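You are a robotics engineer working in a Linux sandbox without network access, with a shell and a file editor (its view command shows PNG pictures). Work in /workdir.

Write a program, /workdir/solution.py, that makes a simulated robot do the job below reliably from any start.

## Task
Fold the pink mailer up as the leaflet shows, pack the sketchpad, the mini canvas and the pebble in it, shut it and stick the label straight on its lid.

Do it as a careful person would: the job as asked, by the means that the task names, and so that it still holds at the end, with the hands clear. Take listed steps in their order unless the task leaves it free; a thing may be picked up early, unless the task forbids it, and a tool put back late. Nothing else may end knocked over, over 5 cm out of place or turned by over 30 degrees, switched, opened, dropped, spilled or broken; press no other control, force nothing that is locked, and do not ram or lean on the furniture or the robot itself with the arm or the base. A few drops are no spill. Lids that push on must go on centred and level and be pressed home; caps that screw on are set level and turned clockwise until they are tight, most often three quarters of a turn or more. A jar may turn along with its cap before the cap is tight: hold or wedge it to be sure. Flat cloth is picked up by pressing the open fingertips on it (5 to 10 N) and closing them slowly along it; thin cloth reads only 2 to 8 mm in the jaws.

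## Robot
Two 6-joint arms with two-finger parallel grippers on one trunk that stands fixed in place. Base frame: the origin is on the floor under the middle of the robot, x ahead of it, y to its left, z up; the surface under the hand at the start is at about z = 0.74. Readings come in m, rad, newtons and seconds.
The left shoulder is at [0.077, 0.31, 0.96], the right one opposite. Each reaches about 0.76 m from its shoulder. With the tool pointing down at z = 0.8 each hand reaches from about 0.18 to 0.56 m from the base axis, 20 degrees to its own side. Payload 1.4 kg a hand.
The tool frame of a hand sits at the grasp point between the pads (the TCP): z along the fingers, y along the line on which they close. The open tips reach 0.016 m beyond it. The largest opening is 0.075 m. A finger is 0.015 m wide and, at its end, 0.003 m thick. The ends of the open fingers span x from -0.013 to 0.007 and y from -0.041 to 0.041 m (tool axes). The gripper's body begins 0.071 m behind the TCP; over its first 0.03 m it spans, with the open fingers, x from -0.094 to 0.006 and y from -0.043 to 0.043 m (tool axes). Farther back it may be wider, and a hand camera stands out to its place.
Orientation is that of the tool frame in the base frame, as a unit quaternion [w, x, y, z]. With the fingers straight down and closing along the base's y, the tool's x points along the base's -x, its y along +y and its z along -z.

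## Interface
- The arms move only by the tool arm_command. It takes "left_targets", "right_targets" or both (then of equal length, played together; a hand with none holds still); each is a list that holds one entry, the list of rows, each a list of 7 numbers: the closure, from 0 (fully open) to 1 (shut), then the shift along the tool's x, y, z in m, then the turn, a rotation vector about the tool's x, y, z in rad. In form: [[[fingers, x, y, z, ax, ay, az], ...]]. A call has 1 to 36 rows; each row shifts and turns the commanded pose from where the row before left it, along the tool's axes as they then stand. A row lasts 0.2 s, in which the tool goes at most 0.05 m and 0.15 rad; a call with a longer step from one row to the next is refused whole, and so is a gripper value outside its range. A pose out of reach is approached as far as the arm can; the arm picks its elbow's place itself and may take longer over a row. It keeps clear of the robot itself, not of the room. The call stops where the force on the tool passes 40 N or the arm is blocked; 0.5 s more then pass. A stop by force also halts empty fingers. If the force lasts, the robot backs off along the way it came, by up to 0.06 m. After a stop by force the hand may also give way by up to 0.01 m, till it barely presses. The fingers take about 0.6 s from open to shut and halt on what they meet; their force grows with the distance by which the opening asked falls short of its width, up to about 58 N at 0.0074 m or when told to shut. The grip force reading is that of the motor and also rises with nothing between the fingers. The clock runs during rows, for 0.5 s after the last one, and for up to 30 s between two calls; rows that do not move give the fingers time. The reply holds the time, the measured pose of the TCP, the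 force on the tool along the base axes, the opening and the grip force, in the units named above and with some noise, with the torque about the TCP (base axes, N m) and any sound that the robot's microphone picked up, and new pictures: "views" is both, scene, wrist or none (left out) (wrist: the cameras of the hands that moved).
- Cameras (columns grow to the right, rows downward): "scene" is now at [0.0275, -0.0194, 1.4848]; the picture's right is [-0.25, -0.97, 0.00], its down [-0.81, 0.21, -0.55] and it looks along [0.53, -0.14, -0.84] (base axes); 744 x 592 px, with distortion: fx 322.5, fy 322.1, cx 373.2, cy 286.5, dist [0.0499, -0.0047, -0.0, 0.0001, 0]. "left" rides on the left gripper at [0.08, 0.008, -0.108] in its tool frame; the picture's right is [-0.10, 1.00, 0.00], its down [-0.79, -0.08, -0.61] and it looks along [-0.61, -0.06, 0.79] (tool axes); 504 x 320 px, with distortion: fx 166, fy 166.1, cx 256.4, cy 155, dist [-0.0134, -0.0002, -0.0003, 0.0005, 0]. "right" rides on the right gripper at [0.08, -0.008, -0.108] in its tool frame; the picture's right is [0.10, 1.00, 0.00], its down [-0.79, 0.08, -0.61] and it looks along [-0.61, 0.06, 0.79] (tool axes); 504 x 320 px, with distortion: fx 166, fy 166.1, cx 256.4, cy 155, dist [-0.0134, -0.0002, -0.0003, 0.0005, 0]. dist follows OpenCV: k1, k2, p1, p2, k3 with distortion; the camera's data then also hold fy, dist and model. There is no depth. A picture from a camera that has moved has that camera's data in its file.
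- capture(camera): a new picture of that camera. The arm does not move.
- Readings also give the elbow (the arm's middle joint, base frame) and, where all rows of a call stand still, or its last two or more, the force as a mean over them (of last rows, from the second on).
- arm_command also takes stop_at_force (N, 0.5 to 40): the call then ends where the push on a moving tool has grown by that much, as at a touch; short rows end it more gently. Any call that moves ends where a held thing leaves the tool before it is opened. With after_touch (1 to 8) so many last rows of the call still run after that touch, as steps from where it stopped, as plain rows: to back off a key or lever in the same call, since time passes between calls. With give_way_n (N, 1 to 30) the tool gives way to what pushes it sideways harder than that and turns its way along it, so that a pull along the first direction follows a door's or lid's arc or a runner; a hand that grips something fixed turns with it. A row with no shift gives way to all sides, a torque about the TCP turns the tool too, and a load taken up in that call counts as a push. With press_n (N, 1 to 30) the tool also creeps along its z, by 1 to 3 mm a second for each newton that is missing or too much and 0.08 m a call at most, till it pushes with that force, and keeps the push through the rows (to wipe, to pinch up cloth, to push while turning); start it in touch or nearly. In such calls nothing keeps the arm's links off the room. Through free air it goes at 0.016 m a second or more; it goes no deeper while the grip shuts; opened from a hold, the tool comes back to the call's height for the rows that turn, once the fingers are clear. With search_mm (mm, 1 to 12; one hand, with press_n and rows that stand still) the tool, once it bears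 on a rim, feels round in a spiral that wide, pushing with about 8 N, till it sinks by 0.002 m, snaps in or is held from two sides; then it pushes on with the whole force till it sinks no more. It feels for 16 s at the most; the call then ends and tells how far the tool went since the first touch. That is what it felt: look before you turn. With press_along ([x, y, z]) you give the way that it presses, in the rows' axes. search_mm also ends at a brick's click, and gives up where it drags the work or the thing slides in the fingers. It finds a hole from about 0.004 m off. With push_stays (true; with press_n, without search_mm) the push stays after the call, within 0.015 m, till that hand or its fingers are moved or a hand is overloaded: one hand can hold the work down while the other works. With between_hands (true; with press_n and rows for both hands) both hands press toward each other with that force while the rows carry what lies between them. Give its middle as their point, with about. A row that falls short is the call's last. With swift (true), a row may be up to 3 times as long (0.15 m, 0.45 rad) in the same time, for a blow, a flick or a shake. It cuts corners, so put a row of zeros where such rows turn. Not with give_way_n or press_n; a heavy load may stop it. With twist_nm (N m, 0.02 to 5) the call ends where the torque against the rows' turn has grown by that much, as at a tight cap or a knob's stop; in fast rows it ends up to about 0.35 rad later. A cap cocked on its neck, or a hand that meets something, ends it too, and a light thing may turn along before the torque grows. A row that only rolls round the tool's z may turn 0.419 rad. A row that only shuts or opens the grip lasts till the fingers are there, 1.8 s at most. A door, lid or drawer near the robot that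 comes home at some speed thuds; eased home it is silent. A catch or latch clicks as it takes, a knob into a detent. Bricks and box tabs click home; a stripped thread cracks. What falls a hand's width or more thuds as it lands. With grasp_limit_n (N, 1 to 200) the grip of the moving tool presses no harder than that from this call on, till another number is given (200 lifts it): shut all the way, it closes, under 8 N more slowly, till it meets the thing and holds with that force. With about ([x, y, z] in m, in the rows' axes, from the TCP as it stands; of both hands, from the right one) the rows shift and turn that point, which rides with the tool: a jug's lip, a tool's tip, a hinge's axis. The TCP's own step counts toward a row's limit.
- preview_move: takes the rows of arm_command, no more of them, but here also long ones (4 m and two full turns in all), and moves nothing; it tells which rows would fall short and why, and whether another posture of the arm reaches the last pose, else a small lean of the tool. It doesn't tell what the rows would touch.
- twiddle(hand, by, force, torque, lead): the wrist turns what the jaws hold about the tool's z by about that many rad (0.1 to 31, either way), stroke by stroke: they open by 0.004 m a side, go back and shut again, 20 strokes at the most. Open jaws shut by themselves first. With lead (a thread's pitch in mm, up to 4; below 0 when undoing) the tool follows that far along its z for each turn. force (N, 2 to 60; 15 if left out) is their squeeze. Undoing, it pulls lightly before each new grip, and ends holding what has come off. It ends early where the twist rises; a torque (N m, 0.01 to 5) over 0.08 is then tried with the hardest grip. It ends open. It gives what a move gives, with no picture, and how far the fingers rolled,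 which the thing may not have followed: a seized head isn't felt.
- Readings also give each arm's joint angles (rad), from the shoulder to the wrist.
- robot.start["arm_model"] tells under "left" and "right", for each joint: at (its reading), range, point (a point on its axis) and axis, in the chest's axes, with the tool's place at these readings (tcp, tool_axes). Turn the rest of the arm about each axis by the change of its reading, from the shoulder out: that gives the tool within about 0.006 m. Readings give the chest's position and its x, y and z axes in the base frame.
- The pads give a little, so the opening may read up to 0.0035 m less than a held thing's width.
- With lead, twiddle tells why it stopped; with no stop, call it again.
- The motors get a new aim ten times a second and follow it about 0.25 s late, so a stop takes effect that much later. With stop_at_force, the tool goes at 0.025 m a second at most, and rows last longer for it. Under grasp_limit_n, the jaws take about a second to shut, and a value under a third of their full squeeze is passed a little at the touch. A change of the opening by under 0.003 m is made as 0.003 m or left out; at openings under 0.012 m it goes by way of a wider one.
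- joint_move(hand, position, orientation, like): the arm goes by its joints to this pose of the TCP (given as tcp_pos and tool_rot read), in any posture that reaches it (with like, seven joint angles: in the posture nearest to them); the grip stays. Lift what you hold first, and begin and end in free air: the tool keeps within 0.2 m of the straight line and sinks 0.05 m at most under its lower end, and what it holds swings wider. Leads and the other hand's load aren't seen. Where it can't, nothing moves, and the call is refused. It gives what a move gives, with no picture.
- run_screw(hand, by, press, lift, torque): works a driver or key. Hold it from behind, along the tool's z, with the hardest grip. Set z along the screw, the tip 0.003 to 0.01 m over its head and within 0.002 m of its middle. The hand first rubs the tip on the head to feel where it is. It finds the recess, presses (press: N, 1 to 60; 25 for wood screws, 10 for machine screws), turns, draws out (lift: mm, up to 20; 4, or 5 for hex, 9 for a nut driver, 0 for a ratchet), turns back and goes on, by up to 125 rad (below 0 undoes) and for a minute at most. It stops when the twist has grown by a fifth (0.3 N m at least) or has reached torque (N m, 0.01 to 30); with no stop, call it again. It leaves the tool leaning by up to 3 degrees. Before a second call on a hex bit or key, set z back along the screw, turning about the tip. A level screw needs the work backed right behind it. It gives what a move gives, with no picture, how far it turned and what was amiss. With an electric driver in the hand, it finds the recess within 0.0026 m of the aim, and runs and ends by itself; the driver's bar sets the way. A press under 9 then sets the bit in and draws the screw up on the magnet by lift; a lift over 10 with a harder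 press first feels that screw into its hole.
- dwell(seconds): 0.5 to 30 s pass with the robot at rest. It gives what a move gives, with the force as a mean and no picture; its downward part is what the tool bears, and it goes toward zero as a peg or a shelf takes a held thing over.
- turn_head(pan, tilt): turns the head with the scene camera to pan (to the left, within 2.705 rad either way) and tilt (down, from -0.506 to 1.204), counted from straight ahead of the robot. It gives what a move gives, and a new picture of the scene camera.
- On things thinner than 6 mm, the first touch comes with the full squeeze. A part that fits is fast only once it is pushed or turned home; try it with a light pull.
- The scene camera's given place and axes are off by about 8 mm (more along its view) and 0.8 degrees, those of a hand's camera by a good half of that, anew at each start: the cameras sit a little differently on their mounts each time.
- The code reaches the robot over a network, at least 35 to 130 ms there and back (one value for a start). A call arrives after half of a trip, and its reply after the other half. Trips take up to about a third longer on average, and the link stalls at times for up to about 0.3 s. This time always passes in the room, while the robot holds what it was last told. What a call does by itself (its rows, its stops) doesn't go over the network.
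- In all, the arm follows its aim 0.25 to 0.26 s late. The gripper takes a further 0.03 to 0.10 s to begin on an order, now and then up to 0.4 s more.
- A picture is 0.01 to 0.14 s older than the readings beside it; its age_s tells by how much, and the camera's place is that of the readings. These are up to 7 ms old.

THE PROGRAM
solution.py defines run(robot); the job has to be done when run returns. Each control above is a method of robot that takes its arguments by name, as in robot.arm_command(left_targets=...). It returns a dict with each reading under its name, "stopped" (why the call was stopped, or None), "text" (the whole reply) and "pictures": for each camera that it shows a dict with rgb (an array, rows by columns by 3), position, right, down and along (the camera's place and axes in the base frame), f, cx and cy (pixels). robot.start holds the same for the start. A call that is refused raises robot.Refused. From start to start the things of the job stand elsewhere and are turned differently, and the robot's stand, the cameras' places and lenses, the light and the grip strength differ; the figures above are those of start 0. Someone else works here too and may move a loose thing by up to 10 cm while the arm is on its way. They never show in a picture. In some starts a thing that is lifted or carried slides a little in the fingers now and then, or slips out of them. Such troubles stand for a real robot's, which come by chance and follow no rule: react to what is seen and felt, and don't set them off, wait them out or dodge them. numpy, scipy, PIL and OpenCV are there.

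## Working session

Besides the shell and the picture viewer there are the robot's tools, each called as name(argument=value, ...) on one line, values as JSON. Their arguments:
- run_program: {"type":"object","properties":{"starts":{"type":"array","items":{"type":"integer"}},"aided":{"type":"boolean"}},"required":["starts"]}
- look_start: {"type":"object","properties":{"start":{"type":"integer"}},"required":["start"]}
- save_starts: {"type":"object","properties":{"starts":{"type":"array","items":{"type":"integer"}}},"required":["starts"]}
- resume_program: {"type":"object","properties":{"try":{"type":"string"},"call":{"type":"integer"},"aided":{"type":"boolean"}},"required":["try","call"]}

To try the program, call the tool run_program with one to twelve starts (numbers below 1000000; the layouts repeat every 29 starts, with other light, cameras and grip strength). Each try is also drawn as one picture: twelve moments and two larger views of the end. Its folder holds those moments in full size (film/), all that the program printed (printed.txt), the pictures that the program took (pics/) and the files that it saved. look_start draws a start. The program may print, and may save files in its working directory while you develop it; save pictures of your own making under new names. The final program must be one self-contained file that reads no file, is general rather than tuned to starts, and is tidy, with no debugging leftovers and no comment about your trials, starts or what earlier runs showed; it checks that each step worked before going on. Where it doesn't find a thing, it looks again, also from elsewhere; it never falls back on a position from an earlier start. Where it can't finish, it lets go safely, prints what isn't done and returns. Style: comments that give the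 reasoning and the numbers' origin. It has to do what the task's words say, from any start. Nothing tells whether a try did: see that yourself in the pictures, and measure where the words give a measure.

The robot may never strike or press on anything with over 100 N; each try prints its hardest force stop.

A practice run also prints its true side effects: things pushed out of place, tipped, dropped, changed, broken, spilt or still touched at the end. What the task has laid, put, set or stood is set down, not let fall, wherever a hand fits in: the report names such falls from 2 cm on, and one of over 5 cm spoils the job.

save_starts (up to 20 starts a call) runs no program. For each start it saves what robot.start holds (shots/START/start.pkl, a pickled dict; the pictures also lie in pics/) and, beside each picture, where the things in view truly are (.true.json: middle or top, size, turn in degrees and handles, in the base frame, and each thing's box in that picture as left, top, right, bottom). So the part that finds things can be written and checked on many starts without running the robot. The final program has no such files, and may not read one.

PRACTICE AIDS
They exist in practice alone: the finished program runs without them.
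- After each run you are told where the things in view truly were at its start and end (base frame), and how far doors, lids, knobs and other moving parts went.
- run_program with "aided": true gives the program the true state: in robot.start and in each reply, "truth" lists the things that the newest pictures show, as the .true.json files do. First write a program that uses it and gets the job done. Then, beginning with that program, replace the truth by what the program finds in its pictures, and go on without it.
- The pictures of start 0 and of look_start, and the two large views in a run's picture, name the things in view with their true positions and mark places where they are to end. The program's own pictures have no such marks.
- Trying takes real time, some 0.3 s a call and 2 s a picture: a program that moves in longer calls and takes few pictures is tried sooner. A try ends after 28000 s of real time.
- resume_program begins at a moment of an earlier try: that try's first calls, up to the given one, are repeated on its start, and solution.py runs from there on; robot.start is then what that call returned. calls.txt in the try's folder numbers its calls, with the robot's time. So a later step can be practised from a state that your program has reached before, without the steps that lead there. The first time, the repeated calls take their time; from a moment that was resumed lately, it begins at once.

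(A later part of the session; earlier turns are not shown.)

```bash
cd /workdir; cat src/motion.py src/model.py
```

```text
# --------------------------------------------------------------------------------------------------------- waypoints

class Trouble(Exception):
    """A step can't be done, or hasn't gone as it should."""


OPEN = .075
HARD = 200                                   # the grasp limit that lifts the limit
TIP = np.array([.001, 0, .016])              # between the fingers' ends, in the tool's frame
FRONT = (0, -1, 0)


def downward(force):
    return 0, 0, -force


class Way:
    """A waypoint: the pose of the hand's point `at`, the opening asked of the jaws and the force wanted there."""

    def __init__(self, tip, at, grip, push=(0, 0, 0), speed=.2, turn=.65, wait=0):
        self.tip, self.at, self.grip, self.push = tip, np.asarray(at, float), grip, np.asarray(push, float)
        self.speed, self.turn, self.wait = speed, turn, wait

    @property
    def tcp(self):
        return self.tip @ pose(p=-self.at)


def way_to(tcp, grip, **pace):
    return Way(tcp @ pose(p=TIP), TIP, grip, **pace)


def way(frame, tip, camera, lean=(0, 0), finger=None, gap=OPEN, grip=None, push=(0, 0, 0), back=0, **pace):
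    """The waypoint for fingers that point down at tip, with everything given in the frame's axes.

    The camera is on the side that `camera` names and the hand leans by so many degrees towards X and Y. tip is the end
    of the finger on the side that `finger` names, or else the middle between the two, `back` up from their ends. The
    jaws are `gap` apart, though they may be told to go to `grip`.
    """
    R = rot([0, math.radians(lean[0]), 0]) @ rot([-math.radians(lean[1]), 0, 0]) @ axes(-UP, camera)
    side = 0 if finger is None else np.sign(R[:, 1] @ finger)
    return Way(frame @ pose(R, tip), TIP + [0, side * gap / 2, -back], gap if grip is None else grip,
               frame[:3, :3] @ np.asarray(push, float), **pace)


def pair(frame, a, b, camera, lean, share=0, grip=None, push=(0, 0, 0), **pace):
    """The waypoint with one fingertip at a and the other at b; the push acts at that share of the way from a to b."""
    a, b = np.asarray(a, float), np.asarray(b, float)
    gap, line = length(b - a), unit(b - a)
    z = cross(line, camera)
    R = axes(-np.sign(z[2]) * z, cross(z, line))
    R = R @ rot([0, -math.radians(np.dot(lean, unit(R[:2, 0]))), 0])
    return Way(frame @ pose(R, a + share * (b - a)), TIP + [0, (share - .5) * gap * np.sign(R[:, 1] @ line), 0],
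               gap if grip is None else grip, frame[:3, :3] @ np.asarray(push, float), **pace)


# ----------------------------------------------------------------------------------------------------------- one arm

# The joints are springs with friction: their stiffness (N m / rad) and how far (rad) each trails a slow command. A force
# is made by commanding as far beyond the touch as the springs need for it, which the noisy force reading can't upset.
STIFFNESS = np.array([80., 80., 80., 10., 10., 10.])
DEAD_BAND = np.array([.004, .011, .009, .005, .007, .006])

# The joints' readings are off by some degrees, most at the wrist. Pictures show that the hand's place is nevertheless read
# truly, to 1 mm, where it points down at this spot (for the left arm), so the error is reckoned from there.
HOME = np.array([.345, .3, .8])

# Balls that stand for the arm: three on the forearm, one on a motor that juts from the wrist, two on the wrist, and these
# in the tool's frame for the gripper, its camera and its fingers. Against the trunk's shelf they have radii of their own.
HAND_BALLS = np.array([[-.044, 0, -.125], [-.044, 0, -.085], [.08, 0, -.108], [-.022, 0, -.04], [-.003, 0, 0]])
RADII = np.array([.06, .05, .04, .034, .063, .047, .047, .05, .025, .03, .006])
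APART = RADII + [0, 0, 0, 0, -.006, .008, .012, .012, 0, 0, 0]      # the controller keeps the hands' bodies farther apart
SHELF, SHELF_RADII = np.array([[-1, -.461, 0], [.201, .461, .86]]), np.array([.063, .047, .047, .009, -.002, .018, -.01])
# The corners of the gripper's body and of the camera, which reach the table first when the hand leans.
CORNERS = np.array(list(itertools.product((-.094, .006), (-.043, .043), (-.071, -.101)))
                   + list(itertools.product((.06, .1), (-.025, .025), (-.09, -.125))))


def hand_gap(tcp, opening, points):
    """How far the nearest of the points is from the fingers, the gripper's body and the camera, or a little less.

    A finger is straight on the camera's side, slopes at 45 degrees on the other, and thickens outwards.
    """
    P = (points - tcp[:3, 3]) @ tcp[:3, :3]
    P = P[(P * P).sum(axis=1) < .25 ** 2]
    x, y, up = P[:, 0], abs(P[:, 1]), TIP[2] - P[:, 2]
    beyond = y - opening / 2
    finger = np.max([x - .0065, (-.004 - up - x) / 1.41, -up, up - .087, -beyond,
                     beyond - np.interp(up, (0, .02, .045), (.003, .006, .015))], axis=0)
    body = np.max([x - .006, -.094 - x, y - .045, .087 - up, up - .19], axis=0)
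    camera = np.max([-x, x - .1, y - .025, .106 - up, up - .141], axis=0)
    return np.min([finger, body, camera], initial=.1)


def ball_gap(centres, radii, points):
    return (np.sqrt(cdist(centres, points, 'sqeuclidean').min(axis=1, initial=1)) - radii).min()


class Arm:
    """One arm. Poses are where the hand really is, as far as pictures have shown; only `told` is in the motors' terms."""

    def __init__(self, side, start):
        self.side, self.s = side, 1 if side == 'right' else -1
        self.offsets, self.shift, self.rest = np.zeros(6), np.zeros(3), np.eye(4)
        self.home = joints(self.s, pose(axes(-UP, (-1, 0, 0)), HOME * [1, -self.s, 1]))
        self.read(start)
        self.rebase(self.opening)
        self.mount, self.mount_errors = inv(self.told) @ View(start['pictures'][side]).pose, []
        self.hold, self.let_go = None, None  # how it holds the mailer, and how to let go of it
        self.load, self.put_back = 0, None   # the radius of what it carries, and how to be rid of that

    def read(self, reply):
        self.q = np.delete(reply[self.side + '_joint angles'], 2)
        self.opening = reply[self.side + '_opening']

    def pose_at(self, q):
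        return pose(p=self.shift) @ linkage(self.s, q + self.offsets).tool @ self.rest

    def solve(self, tcp):
        return joints(self.s, pose(p=-self.shift) @ tcp @ inv(self.rest)) - self.offsets

    def sensitivity(self):
        """How the hand shifts and turns with each joint's offset."""
        here, home = (jacobian(links, links.tool[:3, 3]) for links in (linkage(self.s, q + self.offsets) for q in (self.q, self.home)))
        return np.vstack([here[:3] - home[:3], here[3:]])

    @property
    def tcp(self):
        return self.pose_at(self.q)

    @property
    def lag(self):
        """From the last waypoint to where its point of the hand has come to rest."""
        return apply(self.tcp, self.aim.at) - self.aim.tip[:3, 3]

    def rebase(self, grip):
        """Goes on from where the hand stands, as the controller does after a stop, give or take some millimetres."""
        self.told, self.grip, self.exact = linkage(self.s, self.q).tool, grip, False
        self.aim, self.q_aim, self.lead = way_to(self.tcp, grip), self.q, np.zeros(6)

    def correct(self, change):
        """Takes in what a picture has told: six offsets of the joints, then a shift and a turn of the hand."""
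        self.offsets, self.rest = self.offsets + change[:6], self.rest @ nudge(change[6:])
        self.shift = (linkage(self.s, self.home).tool - linkage(self.s, self.home + self.offsets).tool)[:3, 3]
        self.aim.tip = self.pose_at(self.q_aim) @ pose(p=self.aim.at)

    def balls(self, q):
        tool, (_, _, elbow, wrist, centre, _), hinges = linkage(self.s, q)
        return np.vstack([elbow, (2 * elbow + wrist) / 3, (elbow + 2 * wrist) / 3, centre - .058 * self.s * hinges[4], wrist, centre,
                          apply(tool, HAND_BALLS)])

    def give(self, q, at, push):
        """How far the joints yield when the hand's point `at` pushes with that force, and which share of it they can make.

        The controller may take the arm for blocked once its command is some 0.11 m or 0.32 rad ahead.
        """
        if not push.any():
            return 0, 1
        links = linkage(self.s, q + self.offsets)
        J = jacobian(links, apply(links.tool, at))
        change = push @ J[:3] / STIFFNESS
        share = 1 / max(1, length(J[:3] @ change) / .097, length(J[3:] @ change) / .275)
        return share * change, share

    def plan(self, ways):
        """Cuts the waypoints up into rows. Returns these, as (opening, pose to tell), and the state after them."""
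        rows, q, told, A, grip = [], self.q_aim, self.told, self.aim, self.aim.grip
        lead = np.clip(self.lead + 2 * (q - self.q), -DEAD_BAND, DEAD_BAND)
        for B in ways:
            count = max(min(steps(T, B.tip, .2 * B.speed, .2 * B.turn) for T in (A.tip, A.tcp @ pose(p=B.at))),
                        math.ceil(abs(B.grip - A.grip) / .03), math.ceil(length(B.push - A.push) / 8))
            # The touch may come late, and at over 0.045 m/s it would be a knock. So a push sets in slowly.
            touch = B.push.any() and not A.push.any()
            if touch:
                count = max(count, math.ceil(1 + length(B.push) / 4 + (B.tip - A.tip)[:3, 3] @ unit(B.push) / .009))
            for u in np.arange(1, count + 1) / count:
                at, before = A.at + u * (B.at - A.at), q
                q = self.solve(between(A.tip, B.tip, u) @ pose(p=-at))
                lead = np.clip(lead + 3 * (q - before), -DEAD_BAND, DEAD_BAND)
                beyond = q + lead + self.give(q, at, A.push + u ** (1 + .7 * touch) * (B.push - A.push))[0]
                goal = linkage(self.s, np.clip(beyond, RANGES[:, 0] + .01, RANGES[:, 1] - .01)).tool
                # The jaws don't make changes of under 3 mm truly, so small ones are saved up.
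                wanted = A.grip + u * (B.grip - A.grip)
                if u == 1 or min(abs(wanted - grip), abs(wanted - B.grip)) >= .004:
                    grip = wanted
                parts = steps(told, goal, .048, .145)
                rows += [(grip, between(told, goal, (k + 1) / parts)) for k in range(parts)]
                told = goal
            rows += rows[-1:] * B.wait
            A = B
        return rows, (A, q, lead)

    def row(self, grip, goal):
        step = inv(self.told) @ goal
        self.grip, self.told = grip, goal
        return [float(np.clip(1 - grip / OPEN, 0, 1)), *step[:3, 3].tolist(), *rotvec(step[:3, :3]).tolist()]

    def resume(self, rows):
        """The rest of a move that was stopped, led in from where the hand has been left."""
        (grip, goal), self.told, self.exact = rows[0], linkage(self.s, self.q).tool, False
        count = steps(self.told, goal, .03, .12)
        return [(grip, between(self.told, goal, (k + 1) / count)) for k in range(count)] + rows[1:]


# ----------------------------------------------------------------------------------------------------------- the rig

class Rig:
    """The robot and what is known of its surroundings. It carries moves out or, while rehearsing, only weighs them."""

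    def __init__(self, robot):
        self.robot, self.heard, self.labelled = robot, '', False
        self.arms = self.left, self.right = Arm('left', robot.start), Arm('right', robot.start)
        self.box, self.desk = Mailer((.45, -.15, -90)), Desk()      # somewhere ahead, till it has been found
        self.doubt, self.head_error = np.diag(DOUBT ** 2), np.eye(4)
        self.rehearsing, self.ease, self.floor, self.slack, self.why = False, 1, 0, 0, ''

    def other(self, arm):
        return self.left if arm is self.right else self.right

    def call(self, control, **arguments):
        try:
            reply = getattr(self.robot, control)(**arguments)
        except self.robot.Refused as refusal:
            for arm in self.arms:
                arm.rebase(arm.grip)
            raise Trouble(f'refused: {refusal}') from None
        self.heard += ''.join(re.findall(r'heard:.*', reply['text']))
        for arm in self.arms:
            if arm.side + '_opening' in reply:
                arm.read(reply)
        return reply

    # Rehearsing

    def need(self, room, least, plenty, why):
        """Notes how much room a rehearsed move has for something: an ease of 0 at the least, of 1 where it has plenty."""
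        ease = (room - least) / (plenty - least) + self.slack
        if self.rehearsing and ease < self.ease:
            self.ease, self.why = ease, why
            if ease <= self.floor:
                raise Trouble('no room: ' + why)

    def ease_of(self, step, *arguments, floor=0):
        """Goes through a step without moving. Returns its least ease, or 0 as soon as that is no more than floor."""
        saved = [(part, dict(vars(part))) for part in (self, self.box, self.desk, *self.arms)]
        self.rehearsing, self.ease, self.floor = True, 1, floor
        try:
            step(self, *arguments)
            return self.ease
        except Trouble:
            return 0
        finally:
            why = self.why
            for part, state in saved:
                vars(part).update(state)
            self.why = why

    def choose(self, step, options, costs=None):
        """The arguments for which the step has most ease; a cost of 1 halves that. Without costs, earlier ones are cheaper."""
        options = list(options)
        weights = .5 ** (np.linspace(0, 1, len(options)) if costs is None else np.asarray(costs))
        least, most = (self.floor, self.ease) if self.rehearsing else (0, 1)
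        best, merit = None, 0
        for k in np.argsort(-weights, kind='stable'):
            if merit >= most * weights[k]:
                break
            ease = self.ease_of(step, *options[k], floor=max(least, merit / weights[k]))
            if ease > 0:
                best, merit = options[k], min(ease, most) * weights[k]
        if best is None and not (self.rehearsing or self.slack):
            # Rather than give up, it uses up the safety margins.
            self.slack = .35
            try:
                return self.choose(step, options, costs)
            finally:
                self.slack = 0
        if best is None:
            raise Trouble(f'no room to {step.__name__.replace("_", " ")}: {self.why}')
        trace_choice(self, step, best)  #dev
        return best

    def do(self, step, options, costs=None):
        return step(self, *self.choose(step, options, costs))

    def trunk_gap(self, balls):
        outside = np.maximum(0, np.maximum(SHELF[0] - balls[4:], balls[4:] - SHELF[1]))
        return (np.linalg.norm(outside, axis=1) - SHELF_RADII).min()

    def arms_gap(self, arm, balls):
        # The controller keeps the commanded poses apart too, and that of a hand that pushes lies well beyond it.
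        other = self.other(arm)
        postures = [other.q_aim] + [other.q_aim + other.give(other.q_aim, other.aim.at, other.aim.push)[0]] * bool(other.aim.push.any())
        return min((cdist(balls, other.balls(q)) - APART[:, None] - APART).min() for q in postures)

    def weigh(self, arm, w):
        """Rehearses one waypoint. The hand's way round the card is part of each step; the forearm's is checked here."""
        tcp = w.tcp
        q = arm.solve(tcp)
        change, share = arm.give(q, w.at, w.push)
        beyond = q + change
        self.need(share, .48, .66, 'the push is too weak')
        # A nearly straight elbow and a wrist near its singular poses follow their commands badly.
        self.need((UPPER_ARM + FOREARM) * (1 - math.cos((min(q[2], beyond[2]) - STRAIGHT_ELBOW) / 2)), .003, .025, 'out of reach')
        self.need(min((np.minimum(q, beyond) - RANGES[:, 0]).min(), (RANGES[:, 1] - np.maximum(q, beyond)).min()), .04, .16, 'a joint ends')
        self.need(min(q[4], math.pi - q[4]), .25, .4, 'the wrist is singular')
        balls = arm.balls(beyond)
        self.need(self.trunk_gap(balls), .008, .025, 'the trunk')
        self.need(self.arms_gap(arm, balls), .003, .022, 'the other arm')
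        self.need(apply(tcp, CORNERS)[:, 2].min() - TABLE, .005, .013, 'the table')
        things, balls = self.desk.points, arm.balls(q + arm.offsets) + arm.shift
        gap = max(w.grip, 2 * abs(w.at[1]))
        self.need(min(hand_gap(tcp, gap, things), ball_gap(balls[:6], RADII[:6], things)), -.002, .018, 'other things')
        self.need(ball_gap(balls[1:5], RADII[1:5] - .015, self.box.points()), 0, .015, 'the mailer')
        arm.q_aim, arm.aim = q, w

    # Moving

    def move(self, arm, *ways, squeeze=None):
        """Takes a hand through waypoints, in straight lines. squeeze is the grasp limit from now on."""
        if self.rehearsing:
            for w in ways:
                self.weigh(arm, w)
            return
        rows, state = arm.plan(ways)
        queues, upsets = {arm: rows}, 0
        while queues:
            count = min(36, max(map(len, queues.values())))
            arguments = {'grasp_limit_n': squeeze} if squeeze and len(queues) == 1 else {}
            for a, rows in queues.items():
                arguments[a.side + '_targets'] = [[a.row(*row) for row in (rows + rows[-1:] * count)[:count]]]
            reply = self.call('arm_command', **arguments)
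            upset = re.search(rf'row (\d+)(.*left the tool| .{self.other(arm).side} hand.: the force)', reply['stopped'] or '')
            if upset and not arm.load and upsets < 4:
                # Card that slides from between the pads ends a call as a lost grip does, and so does a jolt to the hand that
                # holds the box. Both hands then stop pushing.
                queues = {a: a.resume(queues.get(a, [])[int(upset[1]):] or [(a.grip, a.told)]) for a in self.arms}
                upsets += 1
            elif reply['stopped'] or 'out of reach' in reply['text']:
                for a in self.arms if reply['stopped'] else queues:
                    a.rebase(a.grip)
                trace(self, arm, reply)  #dev
                raise Trouble(reply['stopped'] or 'out of reach')
            else:
                queues = {a: rows[count:] for a, rows in queues.items() if rows[count:]}
        arm.aim, arm.q_aim, arm.lead = state
        trace(self, arm, reply)  #dev

    def trimmed(self, arm, w):
        """The waypoint, moved against the error with which the hand has reached its last one."""
        if not self.rehearsing:
            w.tip[:3, 3] -= arm.lag
        return w

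    def clasp(self, arm, opening, squeeze=HARD):
        """Moves the jaws alone; such a row lasts till they are there."""
        if not self.rehearsing:
            reply = self.call('arm_command', grasp_limit_n=squeeze, **{arm.side + '_targets': [[arm.row(opening, arm.told)]]})
            trace(self, arm, reply)  #dev
        arm.aim = Way(arm.aim.tip, arm.aim.at, opening, arm.aim.push)

    def free_room(self, arm, q, opening, points):
        """The least gap between the arm and anything at all, for moves through the air."""
        tcp, balls = arm.pose_at(q), arm.balls(q)
        tip = apply(tcp, TIP)
        return min(hand_gap(tcp, opening, points), ball_gap(balls[:6], RADII[:6] - .01, points),
                   ball_gap([tip], arm.load, points) if arm.load else 1, self.trunk_gap(balls), self.arms_gap(arm, balls),
                   apply(tcp, CORNERS)[:, 2].min() - TABLE, tip[2] - opening / 2 * abs(tcp[2, 1]) - TABLE)

    def route(self, arm, goal, opening):
        """Joint angles that lead to the goal through the air: straight, or by way of higher poses at either end."""
        points = np.vstack([self.desk.points, self.box.points()])
        ends = [(arm.pose_at(q), self.free_room(arm, q, opening, points)) for q in (arm.q_aim, goal)]

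        def sound(q):
            return (q > RANGES[:, 0] + .03).all() and (q < RANGES[:, 1] - .03).all() and .2 < q[4] < 2.95

        def above(q, tcp):
            shifts = [h * way_out for h in (.04, .09, .16) for way_out in (UP, -tcp[:3, 2])]
            return [tuple(p) for p in [q] + [arm.solve(pose(p=d) @ tcp) for d in shifts] if p is q or sound(p)]

        def line(a, b, step=.035):
            # Each joint counts with its lever to the farthest part of the hand.
            return np.linspace(a, b, 2 + int(abs(np.subtract(b, a)) @ [.5, .5, .4, .25, .2, .1] / step))

        @functools.lru_cache(maxsize=None)
        def spare(a, b):
            # 3 cm are wanted, since the arm cuts corners, but near the ends no more than these have themselves.
            least = 1
            for q in line(a, b):
                p = arm.pose_at(q)[:3, 3]
                wanted = min(.03, *(gap + .3 * length(p - tcp[:3, 3]) for tcp, gap in ends)) - .004
                least = min(least, self.free_room(arm, q, opening, points) - wanted)
            return least

        # Between the two ends, the hand may also pass a pose that is drawn in and up.
        highs = [(), *((((arm.q_aim[0] + goal[0]) / 2, lift, 1.4, 1.2, 1.57, (arm.q_aim[5] + goal[5]) / 2),) for lift in (.3, 0))]
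        routes = [(tuple(arm.q_aim), a, *high, b, tuple(goal))
                  for a in above(arm.q_aim, ends[0][0]) for b in above(goal, ends[1][0]) for high in highs]
        routes.sort(key=lambda route: sum(len(line(a, b)) for a, b in zip(route, route[1:]) if a != b))
        best, most = None, -np.inf
        for route in routes:
            least = 0
            for leg in sorted(zip(route, route[1:]), key=lambda leg: len(line(*leg))):
                least = min(least, spare(*leg)) if least > most else least
            if least > most:
                best, most = route, least
            if most >= 0:
                break
        trace_route(self, arm, best, most)  #dev
        return [line(a, b, .06)[1:] for a, b in zip(best, best[1:]) if a != b]

    def travel(self, arm, w):
        if self.rehearsing:
            return self.weigh(arm, w)
        opening = arm.opening if arm.load else w.grip
        legs = self.route(arm, arm.solve(w.tcp), max(arm.opening, opening))
        ways = [way_to(arm.pose_at(q), arm.aim.grip if leg is legs[0] and len(legs) > 1 else w.grip, speed=.22, turn=.7)
                for leg in legs for q in leg]
        self.move(arm, *ways[:-1], Way(w.tip, w.at, w.grip, speed=.1, turn=.4), squeeze=None if arm.load else HARD)
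        if not arm.exact:
            # Rows only add to the commanded pose. A joint move sets it outright, which settles what a stop left open.
            x, y, z, scalar = Rotation.from_matrix(arm.told[:3, :3]).as_quat()
            self.call('joint_move', hand=arm.side, position=arm.told[:3, 3].tolist(), orientation=[scalar, x, y, z],
                      like=np.insert(arm.q_aim, 2, 0).tolist())
            arm.exact = True

    def park(self, arm):
        """Takes an arm aside, clear of the work and of the head camera's view."""
        w = way(np.eye(4), [.23, -arm.s * .49, .97], (-1, 0, 0), gap=OPEN, grip=arm.aim.grip)
        if length(arm.aim.tip[:3, 3] - w.tip[:3, 3]) > .03:
            if self.rehearsing:
                arm.q_aim, arm.aim = arm.solve(w.tcp), w
            else:
                self.travel(arm, w)

    def jump(self, arm, w):
        """Brings a hand to a waypoint through the air, after the other one has made way, unless that one is at work."""
        other = self.other(arm)
        self.release(arm)
        if not (other.let_go or other.load):
            self.park(other)
        self.travel(arm, w)

    def release(self, *arms):
        for arm in arms:
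            let_go, arm.let_go, arm.hold = arm.let_go, None, None
            if let_go:
                let_go()


# -------------------------------------------------------------------------------------------------------- the mailer

TABLE = .74
CARD, SIDE_WALL = .003, .0098                # the latter is the outer wall, the ears and the inner wall
WALL = {-1: 'front', 1: 'back'}


def ear(t, s):
    return WALL[t] + ' ear', s


def panels():
    """The flat blank in mm, as measured in close pictures of it.

    name: (parent, a point of the crease, the way the panel extends from it, its cut edges as chains of points)
    The base has an angle too: the lid's weight rocks it up about its back crease when the back wall is part way up.
    """
    def mirrored(chain):
        return [(-x, y) for x, y in chain[::-1]]

    def corners(*points):
        return [[p] for p in points]

    front = [(90, -122)] + [(10 * cos(a), -122 + 10 * sin(a)) for a in (0, 30, 60)]
    tuck = [(77.5, 236.6)] + [(57.5 + 20 * cos(a), 275 + 20 * sin(a)) for a in (0, 22.5, 45, 67.5, 90)]
    blank = {'base': (None, (0, 59), (0, -1), corners((93.1, -59), (93.1, 59), (-93.1, 59), (-93.1, -59))),
             'front': ('base', (0, -59), (0, -1), [[(90, -59)], front + [(0, -112)] + mirrored(front), [(-90, -59)]]),
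             'back': ('base', (0, 59), (0, 1), corners((90, 59), (90, 121.5), (-90, 121.5), (-90, 59))),
             'lid': ('back', (0, 121.5), (0, 1), corners((82, 121.5), (82, 236.6), (-82, 236.6), (-82, 121.5))),
             'tuck': ('lid', (0, 236.6), (0, 1), [tuck + mirrored(tuck)])}
    back_ear = [(90, 61), (145.7, 61), (145.7, 104), (122, 120), (90, 120)]
    wing = [(82, 125), (100, 133), (117, 146), (130, 160), (137, 174), (137, 212), (82, 230)]
    for s in (-1, 1):
        for name, parent, x, chains in [
                ('front ear', 'front', 90, [[(x, -y) for x, y in back_ear]]),
                ('back ear', 'back', 90, [back_ear]),
                ('outer', 'base', 93.1, [[(93.1, -60.5), (156.3, -60.5)], [(156.3, 60.5), (93.1, 60.5)]]),
                ('top', ('outer', s), 156.3, corners((156.3, -60.5), (163.1, -56), (163.1, 56), (156.3, 60.5))),
                ('inner', ('top', s), 163.1, [[(163.1, -56), (225.2, -54), (225.2, 54), (163.1, 56)]]),
                ('wing', 'lid', 82, [wing])]:
            blank[name, s] = parent, (s * x, 0), (s, 0), [[(s * px, py) for px, py in chain] for chain in chains]
    return blank


PANELS = panels()
NAMES = list(PANELS)
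OUTLINES = [np.vstack(chains) / 1000 for *_, chains in PANELS.values()]
SLOTS = [[(s * x, t * y) for x, y in ((85, 20), (85, 44), (88.5, 44), (88.5, 20), (85, 20))]
         for s in (-1, 1) for t in (-1, 1)]


def inside(points, outline):
    """Which of the points lie within the polygon (by counting crossings)."""
    a, b = outline, np.roll(outline, 1, axis=0)
    x, y = points[:, :1], points[:, 1:2]
    passes = (a[:, 1] > y) != (b[:, 1] > y)
    return (passes & (x < a[:, 0] + (y - a[:, 1]) * (b[:, 0] - a[:, 0]) / (b[:, 1] - a[:, 1] + 1e-12))).sum(1) % 2 == 1


def around(outline, step):
    """Points along a polygon, at most a step apart."""
    return np.vstack([np.linspace(a, b, 1 + int(length(b - a) / step), endpoint=False)
                      for a, b in zip(outline, np.roll(outline, -1, axis=0))])


def spread_over(outline, step):
    """Points on a polygon's rim and within it, with z = 0."""
    lines = [np.arange(low + step, high - step / 2, step) for low, high in zip(outline.min(axis=0), outline.max(axis=0))]
    grid = np.dstack(np.meshgrid(*lines)).reshape(-1, 2)
    return np.pad(np.vstack([around(outline, step), grid[inside(grid, outline)]]), ((0, 0), (0, 1)))


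def rectangle(width, depth):
    return np.array([(1, 1), (-1, 1), (-1, -1), (1, -1)]) * [width / 2, depth / 2]


SURFACES = [spread_over(outline, .018) for outline in OUTLINES]


def panel_poses(angles):
    """The pose of each panel's middle plane in the mailer's frame, for the creases' angles in the order of NAMES."""
    poses = {}
    for (name, (parent, point, outward, _)), angle in zip(PANELS.items(), angles):
        R = rot(math.radians(angle) * np.array([outward[1], -outward[0], 0.]))
        p = np.array([*point, 0]) / 1000
        poses[name] = poses.get(parent, pose(p=[0, 0, CARD / 2])) @ pose(R, p - R @ p)
    return np.array(list(poses.values()))


def card_points(angles):
    return np.vstack([apply(T, points) for T, points in zip(panel_poses(angles), SURFACES)])


def on_table(x, y, yaw):
    return pose(spin(yaw), [x, y, TABLE])


def place_of(T):
    return np.array([T[0, 3], T[1, 3], heading_of(T)])


def rolled(angle, s):
    return angle['outer', s] > 75


def rest_after(bend):
    """Where a crease springs back to: it is elastic up to 23 degrees and keeps two thirds of what goes beyond."""
    return max(0, .68 * (bend - 23))


class Mailer:
    """What is known of the mailer: its place (x, y, heading of its X) and the angles of its creases."""

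    def __init__(self, place):
        self.place, self.angle, self.locked = np.array(place, float), dict.fromkeys(NAMES, 0.), ()
        self.loose, self.guesses = {}, [{}]

    @property
    def frame(self):
        return on_table(*self.place)

    def bend(self, angles):
        self.angle = {**self.angle, **angles}

    def expect(self, loose, *guesses):
        """Notes which angles the coming move puts in doubt, and how it may leave them: as it should, or otherwise."""
        self.loose, self.guesses = loose, [*guesses, {name: self.angle[name] for name in loose}]

    def points(self, frame=None):
        return apply(self.frame if frame is None else frame, card_points(tuple(self.angle.values())))
```

```bash
cd /workdir; cat src/place.py src/main.py
```

```text
# ------------------------------------------------------------------------------------- holding and moving the mailer

PITCHES = (0, -8, 8, -16, 16, -24, -32)      # a hand's lean towards the lid, the likelier ones first


def withdraw(G, arm, gap, back):
    """Takes the push off, opens the jaws to that gap and draws the hand back along its fingers."""
    tcp = arm.aim.tcp
    G.move(arm, way_to(tcp, arm.aim.grip), way_to(tcp, gap), way_to(tcp @ pose(p=-back * UP), gap), squeeze=HARD)


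def press(G, arm, force):
    G.move(arm, Way(arm.aim.tip, arm.aim.at, arm.aim.grip, downward(force)))


def on_wall(t, wall, y, z):
    """Y and Z of an ear's point that is y from its wall and z up it, when that wall is raised by so many degrees."""
    return t * (.059 + z * cos(wall) - y * sin(wall)), CARD / 2 + z * sin(wall) + y * cos(wall)


def on_ear(box, s, t, wall, pitch, up=0, opened=False, **pace):
    """The waypoint for a grip on an ear's middle. Open jaws straddle the ear where it leans at rest."""
    Y, Z = on_wall(t, wall, .036, .036)
    X = .0905 + opened * cos(box.angle[ear(t, s)]) * np.interp(wall, (0, 90), (.046, .034))
    return way(box.frame, [s * X, Y + up * sin(pitch), Z + up * cos(pitch)], FRONT, (0, pitch),
               gap=opened * np.interp(wall, (0, 90), (.05, .032)), **pace)


def confirm_grip(G, arm, what, least=.0006, most=.005):
    if not G.rehearsing and not least < arm.opening < most and not FAKE:
        raise Trouble(what + ' is not in the jaws')


def at_side(box, s, Y, pitch):
    """Makes waypoints for work on a side wall.

    The fingertips are at p and q, each given as (inwards from the wall's crease, up); the push slopes down from inwards.
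    """
    def W(p, q, force=0, slope=90, **pace):
        a, b = ([s * (.0931 - inwards), Y, Z] for inwards, Z in (p, q))
        return pair(box.frame, a, b, FRONT, (0, pitch), push=force * np.array([-s * cos(slope), 0, -sin(slope)]), **pace)
    return W


def weigh_place(G, frame, least=.004):
    """Rehearses the mailer itself at a place: clear of other things, and with no more than a corner of its base off the table."""
    points = G.box.points(frame)
    G.need(cKDTree(G.desk.points).query(points, distance_upper_bound=.05)[0].min(), least, .025, 'the card meets things')
    G.need(min(map(G.desk.margin, apply(frame, spread_over(OUTLINES[0], 1)))), -.03, .015, "the table's edge")


def slide(G, arm, place):
    """Slides the mailer, which the hand holds, to a new place. The pads hold it rigidly, so it follows the hand."""
    hand, goal = inv(G.box.frame) @ arm.aim.tip, on_table(*place)
    count = steps(arm.aim.tip, goal @ hand, .04, .2)
    tips = [between(arm.aim.tip, goal @ hand, (k + 1) / count) for k in range(count)]
    if G.rehearsing:
        for tip in tips:
            G.box.place = place_of(tip @ inv(hand))
            weigh_place(G, G.box.frame)
            G.move(arm, Way(tip, arm.aim.at, arm.aim.grip))
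    else:
        press(G, arm, 0)
        before = inv(arm.tcp) @ G.box.frame
        G.move(arm, Way(tips[-1], arm.aim.at, arm.aim.grip, speed=.09, turn=.35))
        G.box.place = place_of(arm.tcp @ before)
        G.doubt[30:, 30:] += np.diag([.004, .004, 2]) ** 2
    G.box.place[2] = place[2] + wrap(G.box.place[2] - place[2])


def drag(G, arm, s, t, pitch, place):
    """Moves the blank by an ear that stands."""
    box, loose = G.box, {ear(t, s): 6, WALL[t]: 3}

    def W(*height_and_jaws, **pace):
        return on_ear(box, s, t, box.angle[WALL[t]] - t * box.angle['base'], pitch, *height_and_jaws, **pace)

    G.jump(arm, W(.06, True, wait=1))
    look(G, arm, .006, loose)
    G.move(arm, W(.03, True), W(0, True, speed=.08), W(wait=1))
    confirm_grip(G, arm, 'the ear')
    slide(G, arm, place)
    G.move(arm, W(0, True), W(.06, True, wait=1))
    look(G, arm, .006, loose)


def on_side(box, s, pitch, Z, gap, **pace):
    """The waypoint astride a rolled side wall, near its front, out of the lid's way."""
    return at_side(box, s, -.022, pitch)([.0034 + gap / 2, Z], [.0034 - gap / 2, Z], share=.5, **pace)


def side_release(G, arm, s, pitch):
    W = functools.partial(on_side, G.box, s, pitch)
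    return lambda: G.move(arm, W(.04, SIDE_WALL, grip=0), W(.04, .03), W(.12, .035))


def hold_side(G, arm, s, pitch):
    W = functools.partial(on_side, G.box, s, pitch)
    if arm.hold == (s, pitch):
        return
    G.release(G.other(arm))
    G.jump(arm, W(.11, .045, wait=1))
    look(G, arm, .008, {'lid': 3, ('wing', s): 3})
    card = G.box.points()
    G.need(hand_gap(W(.04, .02).tcp, .02, card[card[:, 2] > TABLE + .08]), -.003, .006, 'the lid')
    G.move(arm, W(.08, .035), W(.04, .035, speed=.1), W(.04, SIDE_WALL, grip=0, wait=2))
    confirm_grip(G, arm, 'the side wall', .004, .016)
    arm.hold, arm.let_go = (s, pitch), side_release(G, arm, s, pitch)


def carry(G, arm, s, pitch, place):
    hold_side(G, arm, s, pitch)
    slide(G, arm, place)
    G.release(arm)


def remoteness(place, other):
    """How far apart two places of the mailer are; 5 cm count as much as 25 degrees."""
    return length((np.asarray(place) - other) / (.05, .05, 25))


def transfer(G, goal):
    """Brings the mailer to a place, in stages if one grip doesn't reach all the way."""
    for _ in range(3):
        here = G.box.place
        if remoteness(here, goal) < .4:
            return
        sides = [s for s in WALL if rolled(G.box.angle, s)]
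        if sides:
            step, grips = carry, [(G.arms[s > 0], s, pitch) for pitch in (-30, -22, -38, -44) for s in sides]
        else:
            step, grips = drag, [(arm, s, t, pitch) for pitch in (-8, -20, 5) for t in (1, -1) for s in (1, -1)
                                 for arm in G.arms[::-1] if G.box.angle[ear(t, s)] > 55 and (t > 0 or G.box.angle['base'] < 5)]
        stages = [here + np.multiply(share, goal - here) for share in (1, (1, 1, .4), (.4, .4, 1), .5, (1, 0, .5), (0, 1, .5))]
        G.do(step, [(*grip, stage) for stage in stages for grip in grips],
             [2 * (stage is not stages[0]) + .3 * remoteness(stage, goal) + .7 * k / len(grips)
              for stage in stages for k in range(len(grips))])
    G.need(1 - remoteness(G.box.place, goal), 0, .5, 'the mailer can not be brought there')


def places_near(G, wish):
    """Places for the mailer and their costs, which grow with the distance from the wish; staying put saves a move."""
    places = [wish + np.array(d) for d in itertools.product((-.06, -.04, -.02, 0, .02, .04), np.arange(-.24, .07, .03),
                                                            np.arange(-45, 46, 9))]
    return [G.box.place] + places, np.array([.35 * remoteness(G.box.place, wish) - .4]
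                                            + [.35 * remoteness(place, wish) for place in places])


def make_room(G, wish, work):
    """Brings the mailer to the place nearest to the wish that gives room for some work."""
    def work_at(G, place):
        G.box.place = place
        work(G)

    def bring_there(G, place):
        if place is not G.box.place:
            weigh_place(G, on_table(*place))
        G.need(G.ease_of(work_at, place, floor=G.floor) - G.slack, 0, 1, G.why)
        transfer(G, place)

    places, costs = places_near(G, wish)
    transfer(G, *G.choose(bring_there, [(place,) for place in places], costs))


def arrange(G, wish, work):
    make_room(G, wish, work)
    work(G)


def with_holder(G, s, wish, work, pitches=(-35, -42, -28)):
    """The same for work during which the other hand holds the side s; that hand also brings the box there."""
    arm = G.arms[s > 0]

    def hold_there(G, pitch, place):
        hold_side(G, arm, s, pitch)
        if remoteness(place, G.box.place) > .2:
            slide(G, arm, place)
        press(G, arm, 8)
        work(G)

    def hold_it(G):
        G.do(hold_there, [(pitch, G.box.place) for pitch in pitches])

    places, costs = places_near(G, wish)
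    try:
        best = G.choose(hold_there, [(pitch, place) for pitch in pitches for place in places],
                        np.concatenate([costs + .25 * k for k in range(len(pitches))]))
    except Trouble:
        return arrange(G, wish, hold_it)
    hold_there(G, *best)


# ----------------------------------------------------------------------------------------------------------- the job

def next_step(G):
    """The first thing that the state of the job still calls for: (what it is, how often it may be tried, the step).

    The places wished for are those at which both arms reach that step best.
    """
    box = G.box
    if -1 not in box.locked:
        if rolled(box.angle, -1):
            return 'locking the left side', 5, lambda G: arrange(G, (.4, -.12, -110), roll_left)
        if flat_jobs(box):
            return 'creasing the blank', 16, crease_blank
        if not hooked(box, -1):
            return 'raising the left flap', 4, lambda G: arrange(G, (.42, -.15, -85), hook_left)
        if not creased(box, -1):
            return 'creasing the left flap', 4, lambda G: arrange(G, (.42, -.15, -90), lambda G: crease_side(G, -1, G.arms))
        if box.angle['front'] < 28:
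            return 'raising the front wall', 5, lambda G: arrange(G, (.425, -.14, -80), raise_front)
        return 'locking the left side', 5, lambda G: arrange(G, (.4, -.12, -130), lock_left)
    if 1 not in box.locked:
        return 'locking the right side', 6, lambda G: with_holder(G, -1, (.42, -.15, -90), lock_right, (-25, -32))
    for name in GOODS:
        if name in G.desk.things:
            return 'packing the ' + name, 8, lambda G: pack_goods(G, name)
    if box.angle['lid'] < 80:
        if box.angle['lid'] > 32:
            return 'raising the lid again', 4, lid_up
        if box.angle['tuck'] < 30:
            return 'folding the tuck flap', 4, lambda G: with_holder(G, 1, (.44, -.18, -80), tuck_in)
        for s, wish in ((-1, (.375, -.08, -90)), (1, (.385, -.1, -103))):
            if box.angle['wing', s] < 85:
                return 'folding the wings', 8, lambda G: with_holder(G, -s, wish, lambda G: wing_in(G, s))
        return 'shutting the lid', 4, shut_for_label
    if 'label' in G.desk.things:
        return 'laying the label', 4, lambda G: label_box(G, label_grips(G))
    if not G.labelled:
        return 'pressing the label on', 3, press_label
    return None


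def let_go(G):
    """Takes both hands off whatever they hold or touch."""
    for arm in G.arms:
        try:
            if arm.load and holds_goods(G, arm):
                arm.rebase(0)
                G.move(arm, way_to(pose(p=.05 * UP) @ arm.tcp, 0))
                arm.put_back()
            elif arm.let_go:
                G.release(arm)
            elif apply(arm.tcp, TIP)[2] < TABLE + .17:
                arm.rebase(arm.grip)
                withdraw(G, arm, min(OPEN, arm.opening + .02), .05)
        except Trouble as trouble:
            print('  letting go:', trouble)
        arm.load = 0
    G.desk.heed()


def regroup(G):
    """After trouble: lets go, and finds out anew where the mailer is and how it has been left."""
    let_go(G)
    box = G.box
    if not box.locked and box.angle['front'] > 12:
        # Walls that neither a hand nor a rolled side holds have fallen back, and the blank may have rocked onto its lid.
        front = min(box.angle['front'], 46)
        fallen = [{'front': front, 'back': back, 'base': base} for back, base in ((42, 0), (42, 42), (20, 20), (0, 0))]
        box.expect({**dict.fromkeys(NAMES[5:], 5), **box.loose, 'front': 8, 'back': 8, 'base': 5},
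                   *[{**guess, **walls} for guess in box.guesses
                     for walls in ([{'front': 84, 'back': 84}] if rolled({**box.angle, **guess}, -1) else fallen)])
    box.bend(box.guesses[0])
    find_mailer(G, 40)
    # Some shapes look alike from the head, so a hand's camera has the last word.
    box.expect(box.loose, {}, *box.guesses)
    x, y, _ = box.place
    G.do(overview, [(G.right, x - dx, y - dy, lean) for dy in (.12, .2) for dx in (.05, .1) for lean in (-20, 0)])
    check(G, G.right)


def run(robot):
    G, tries, lost = Rig(robot), collections.Counter(), survey
    G, tries, lost = begin(G, tries, lost)  #dev
    while True:
        what, allowed, step = ('looking round', 12, lost) if lost else next_step(G) or (None, 0, None)
        G.mark(what, tries, lost)  #dev
        if step is None:
            for arm in G.arms:
                G.park(arm)
            return print('done')
        tries[what] += 1
        if tries[what] > allowed:
            let_go(G)
            return print('not done: stuck at', what)
        try:
            step(G)
            lost = None
        except Trouble as trouble:
            print(f'{what}: {trouble}')
            lost = lost or regroup
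```

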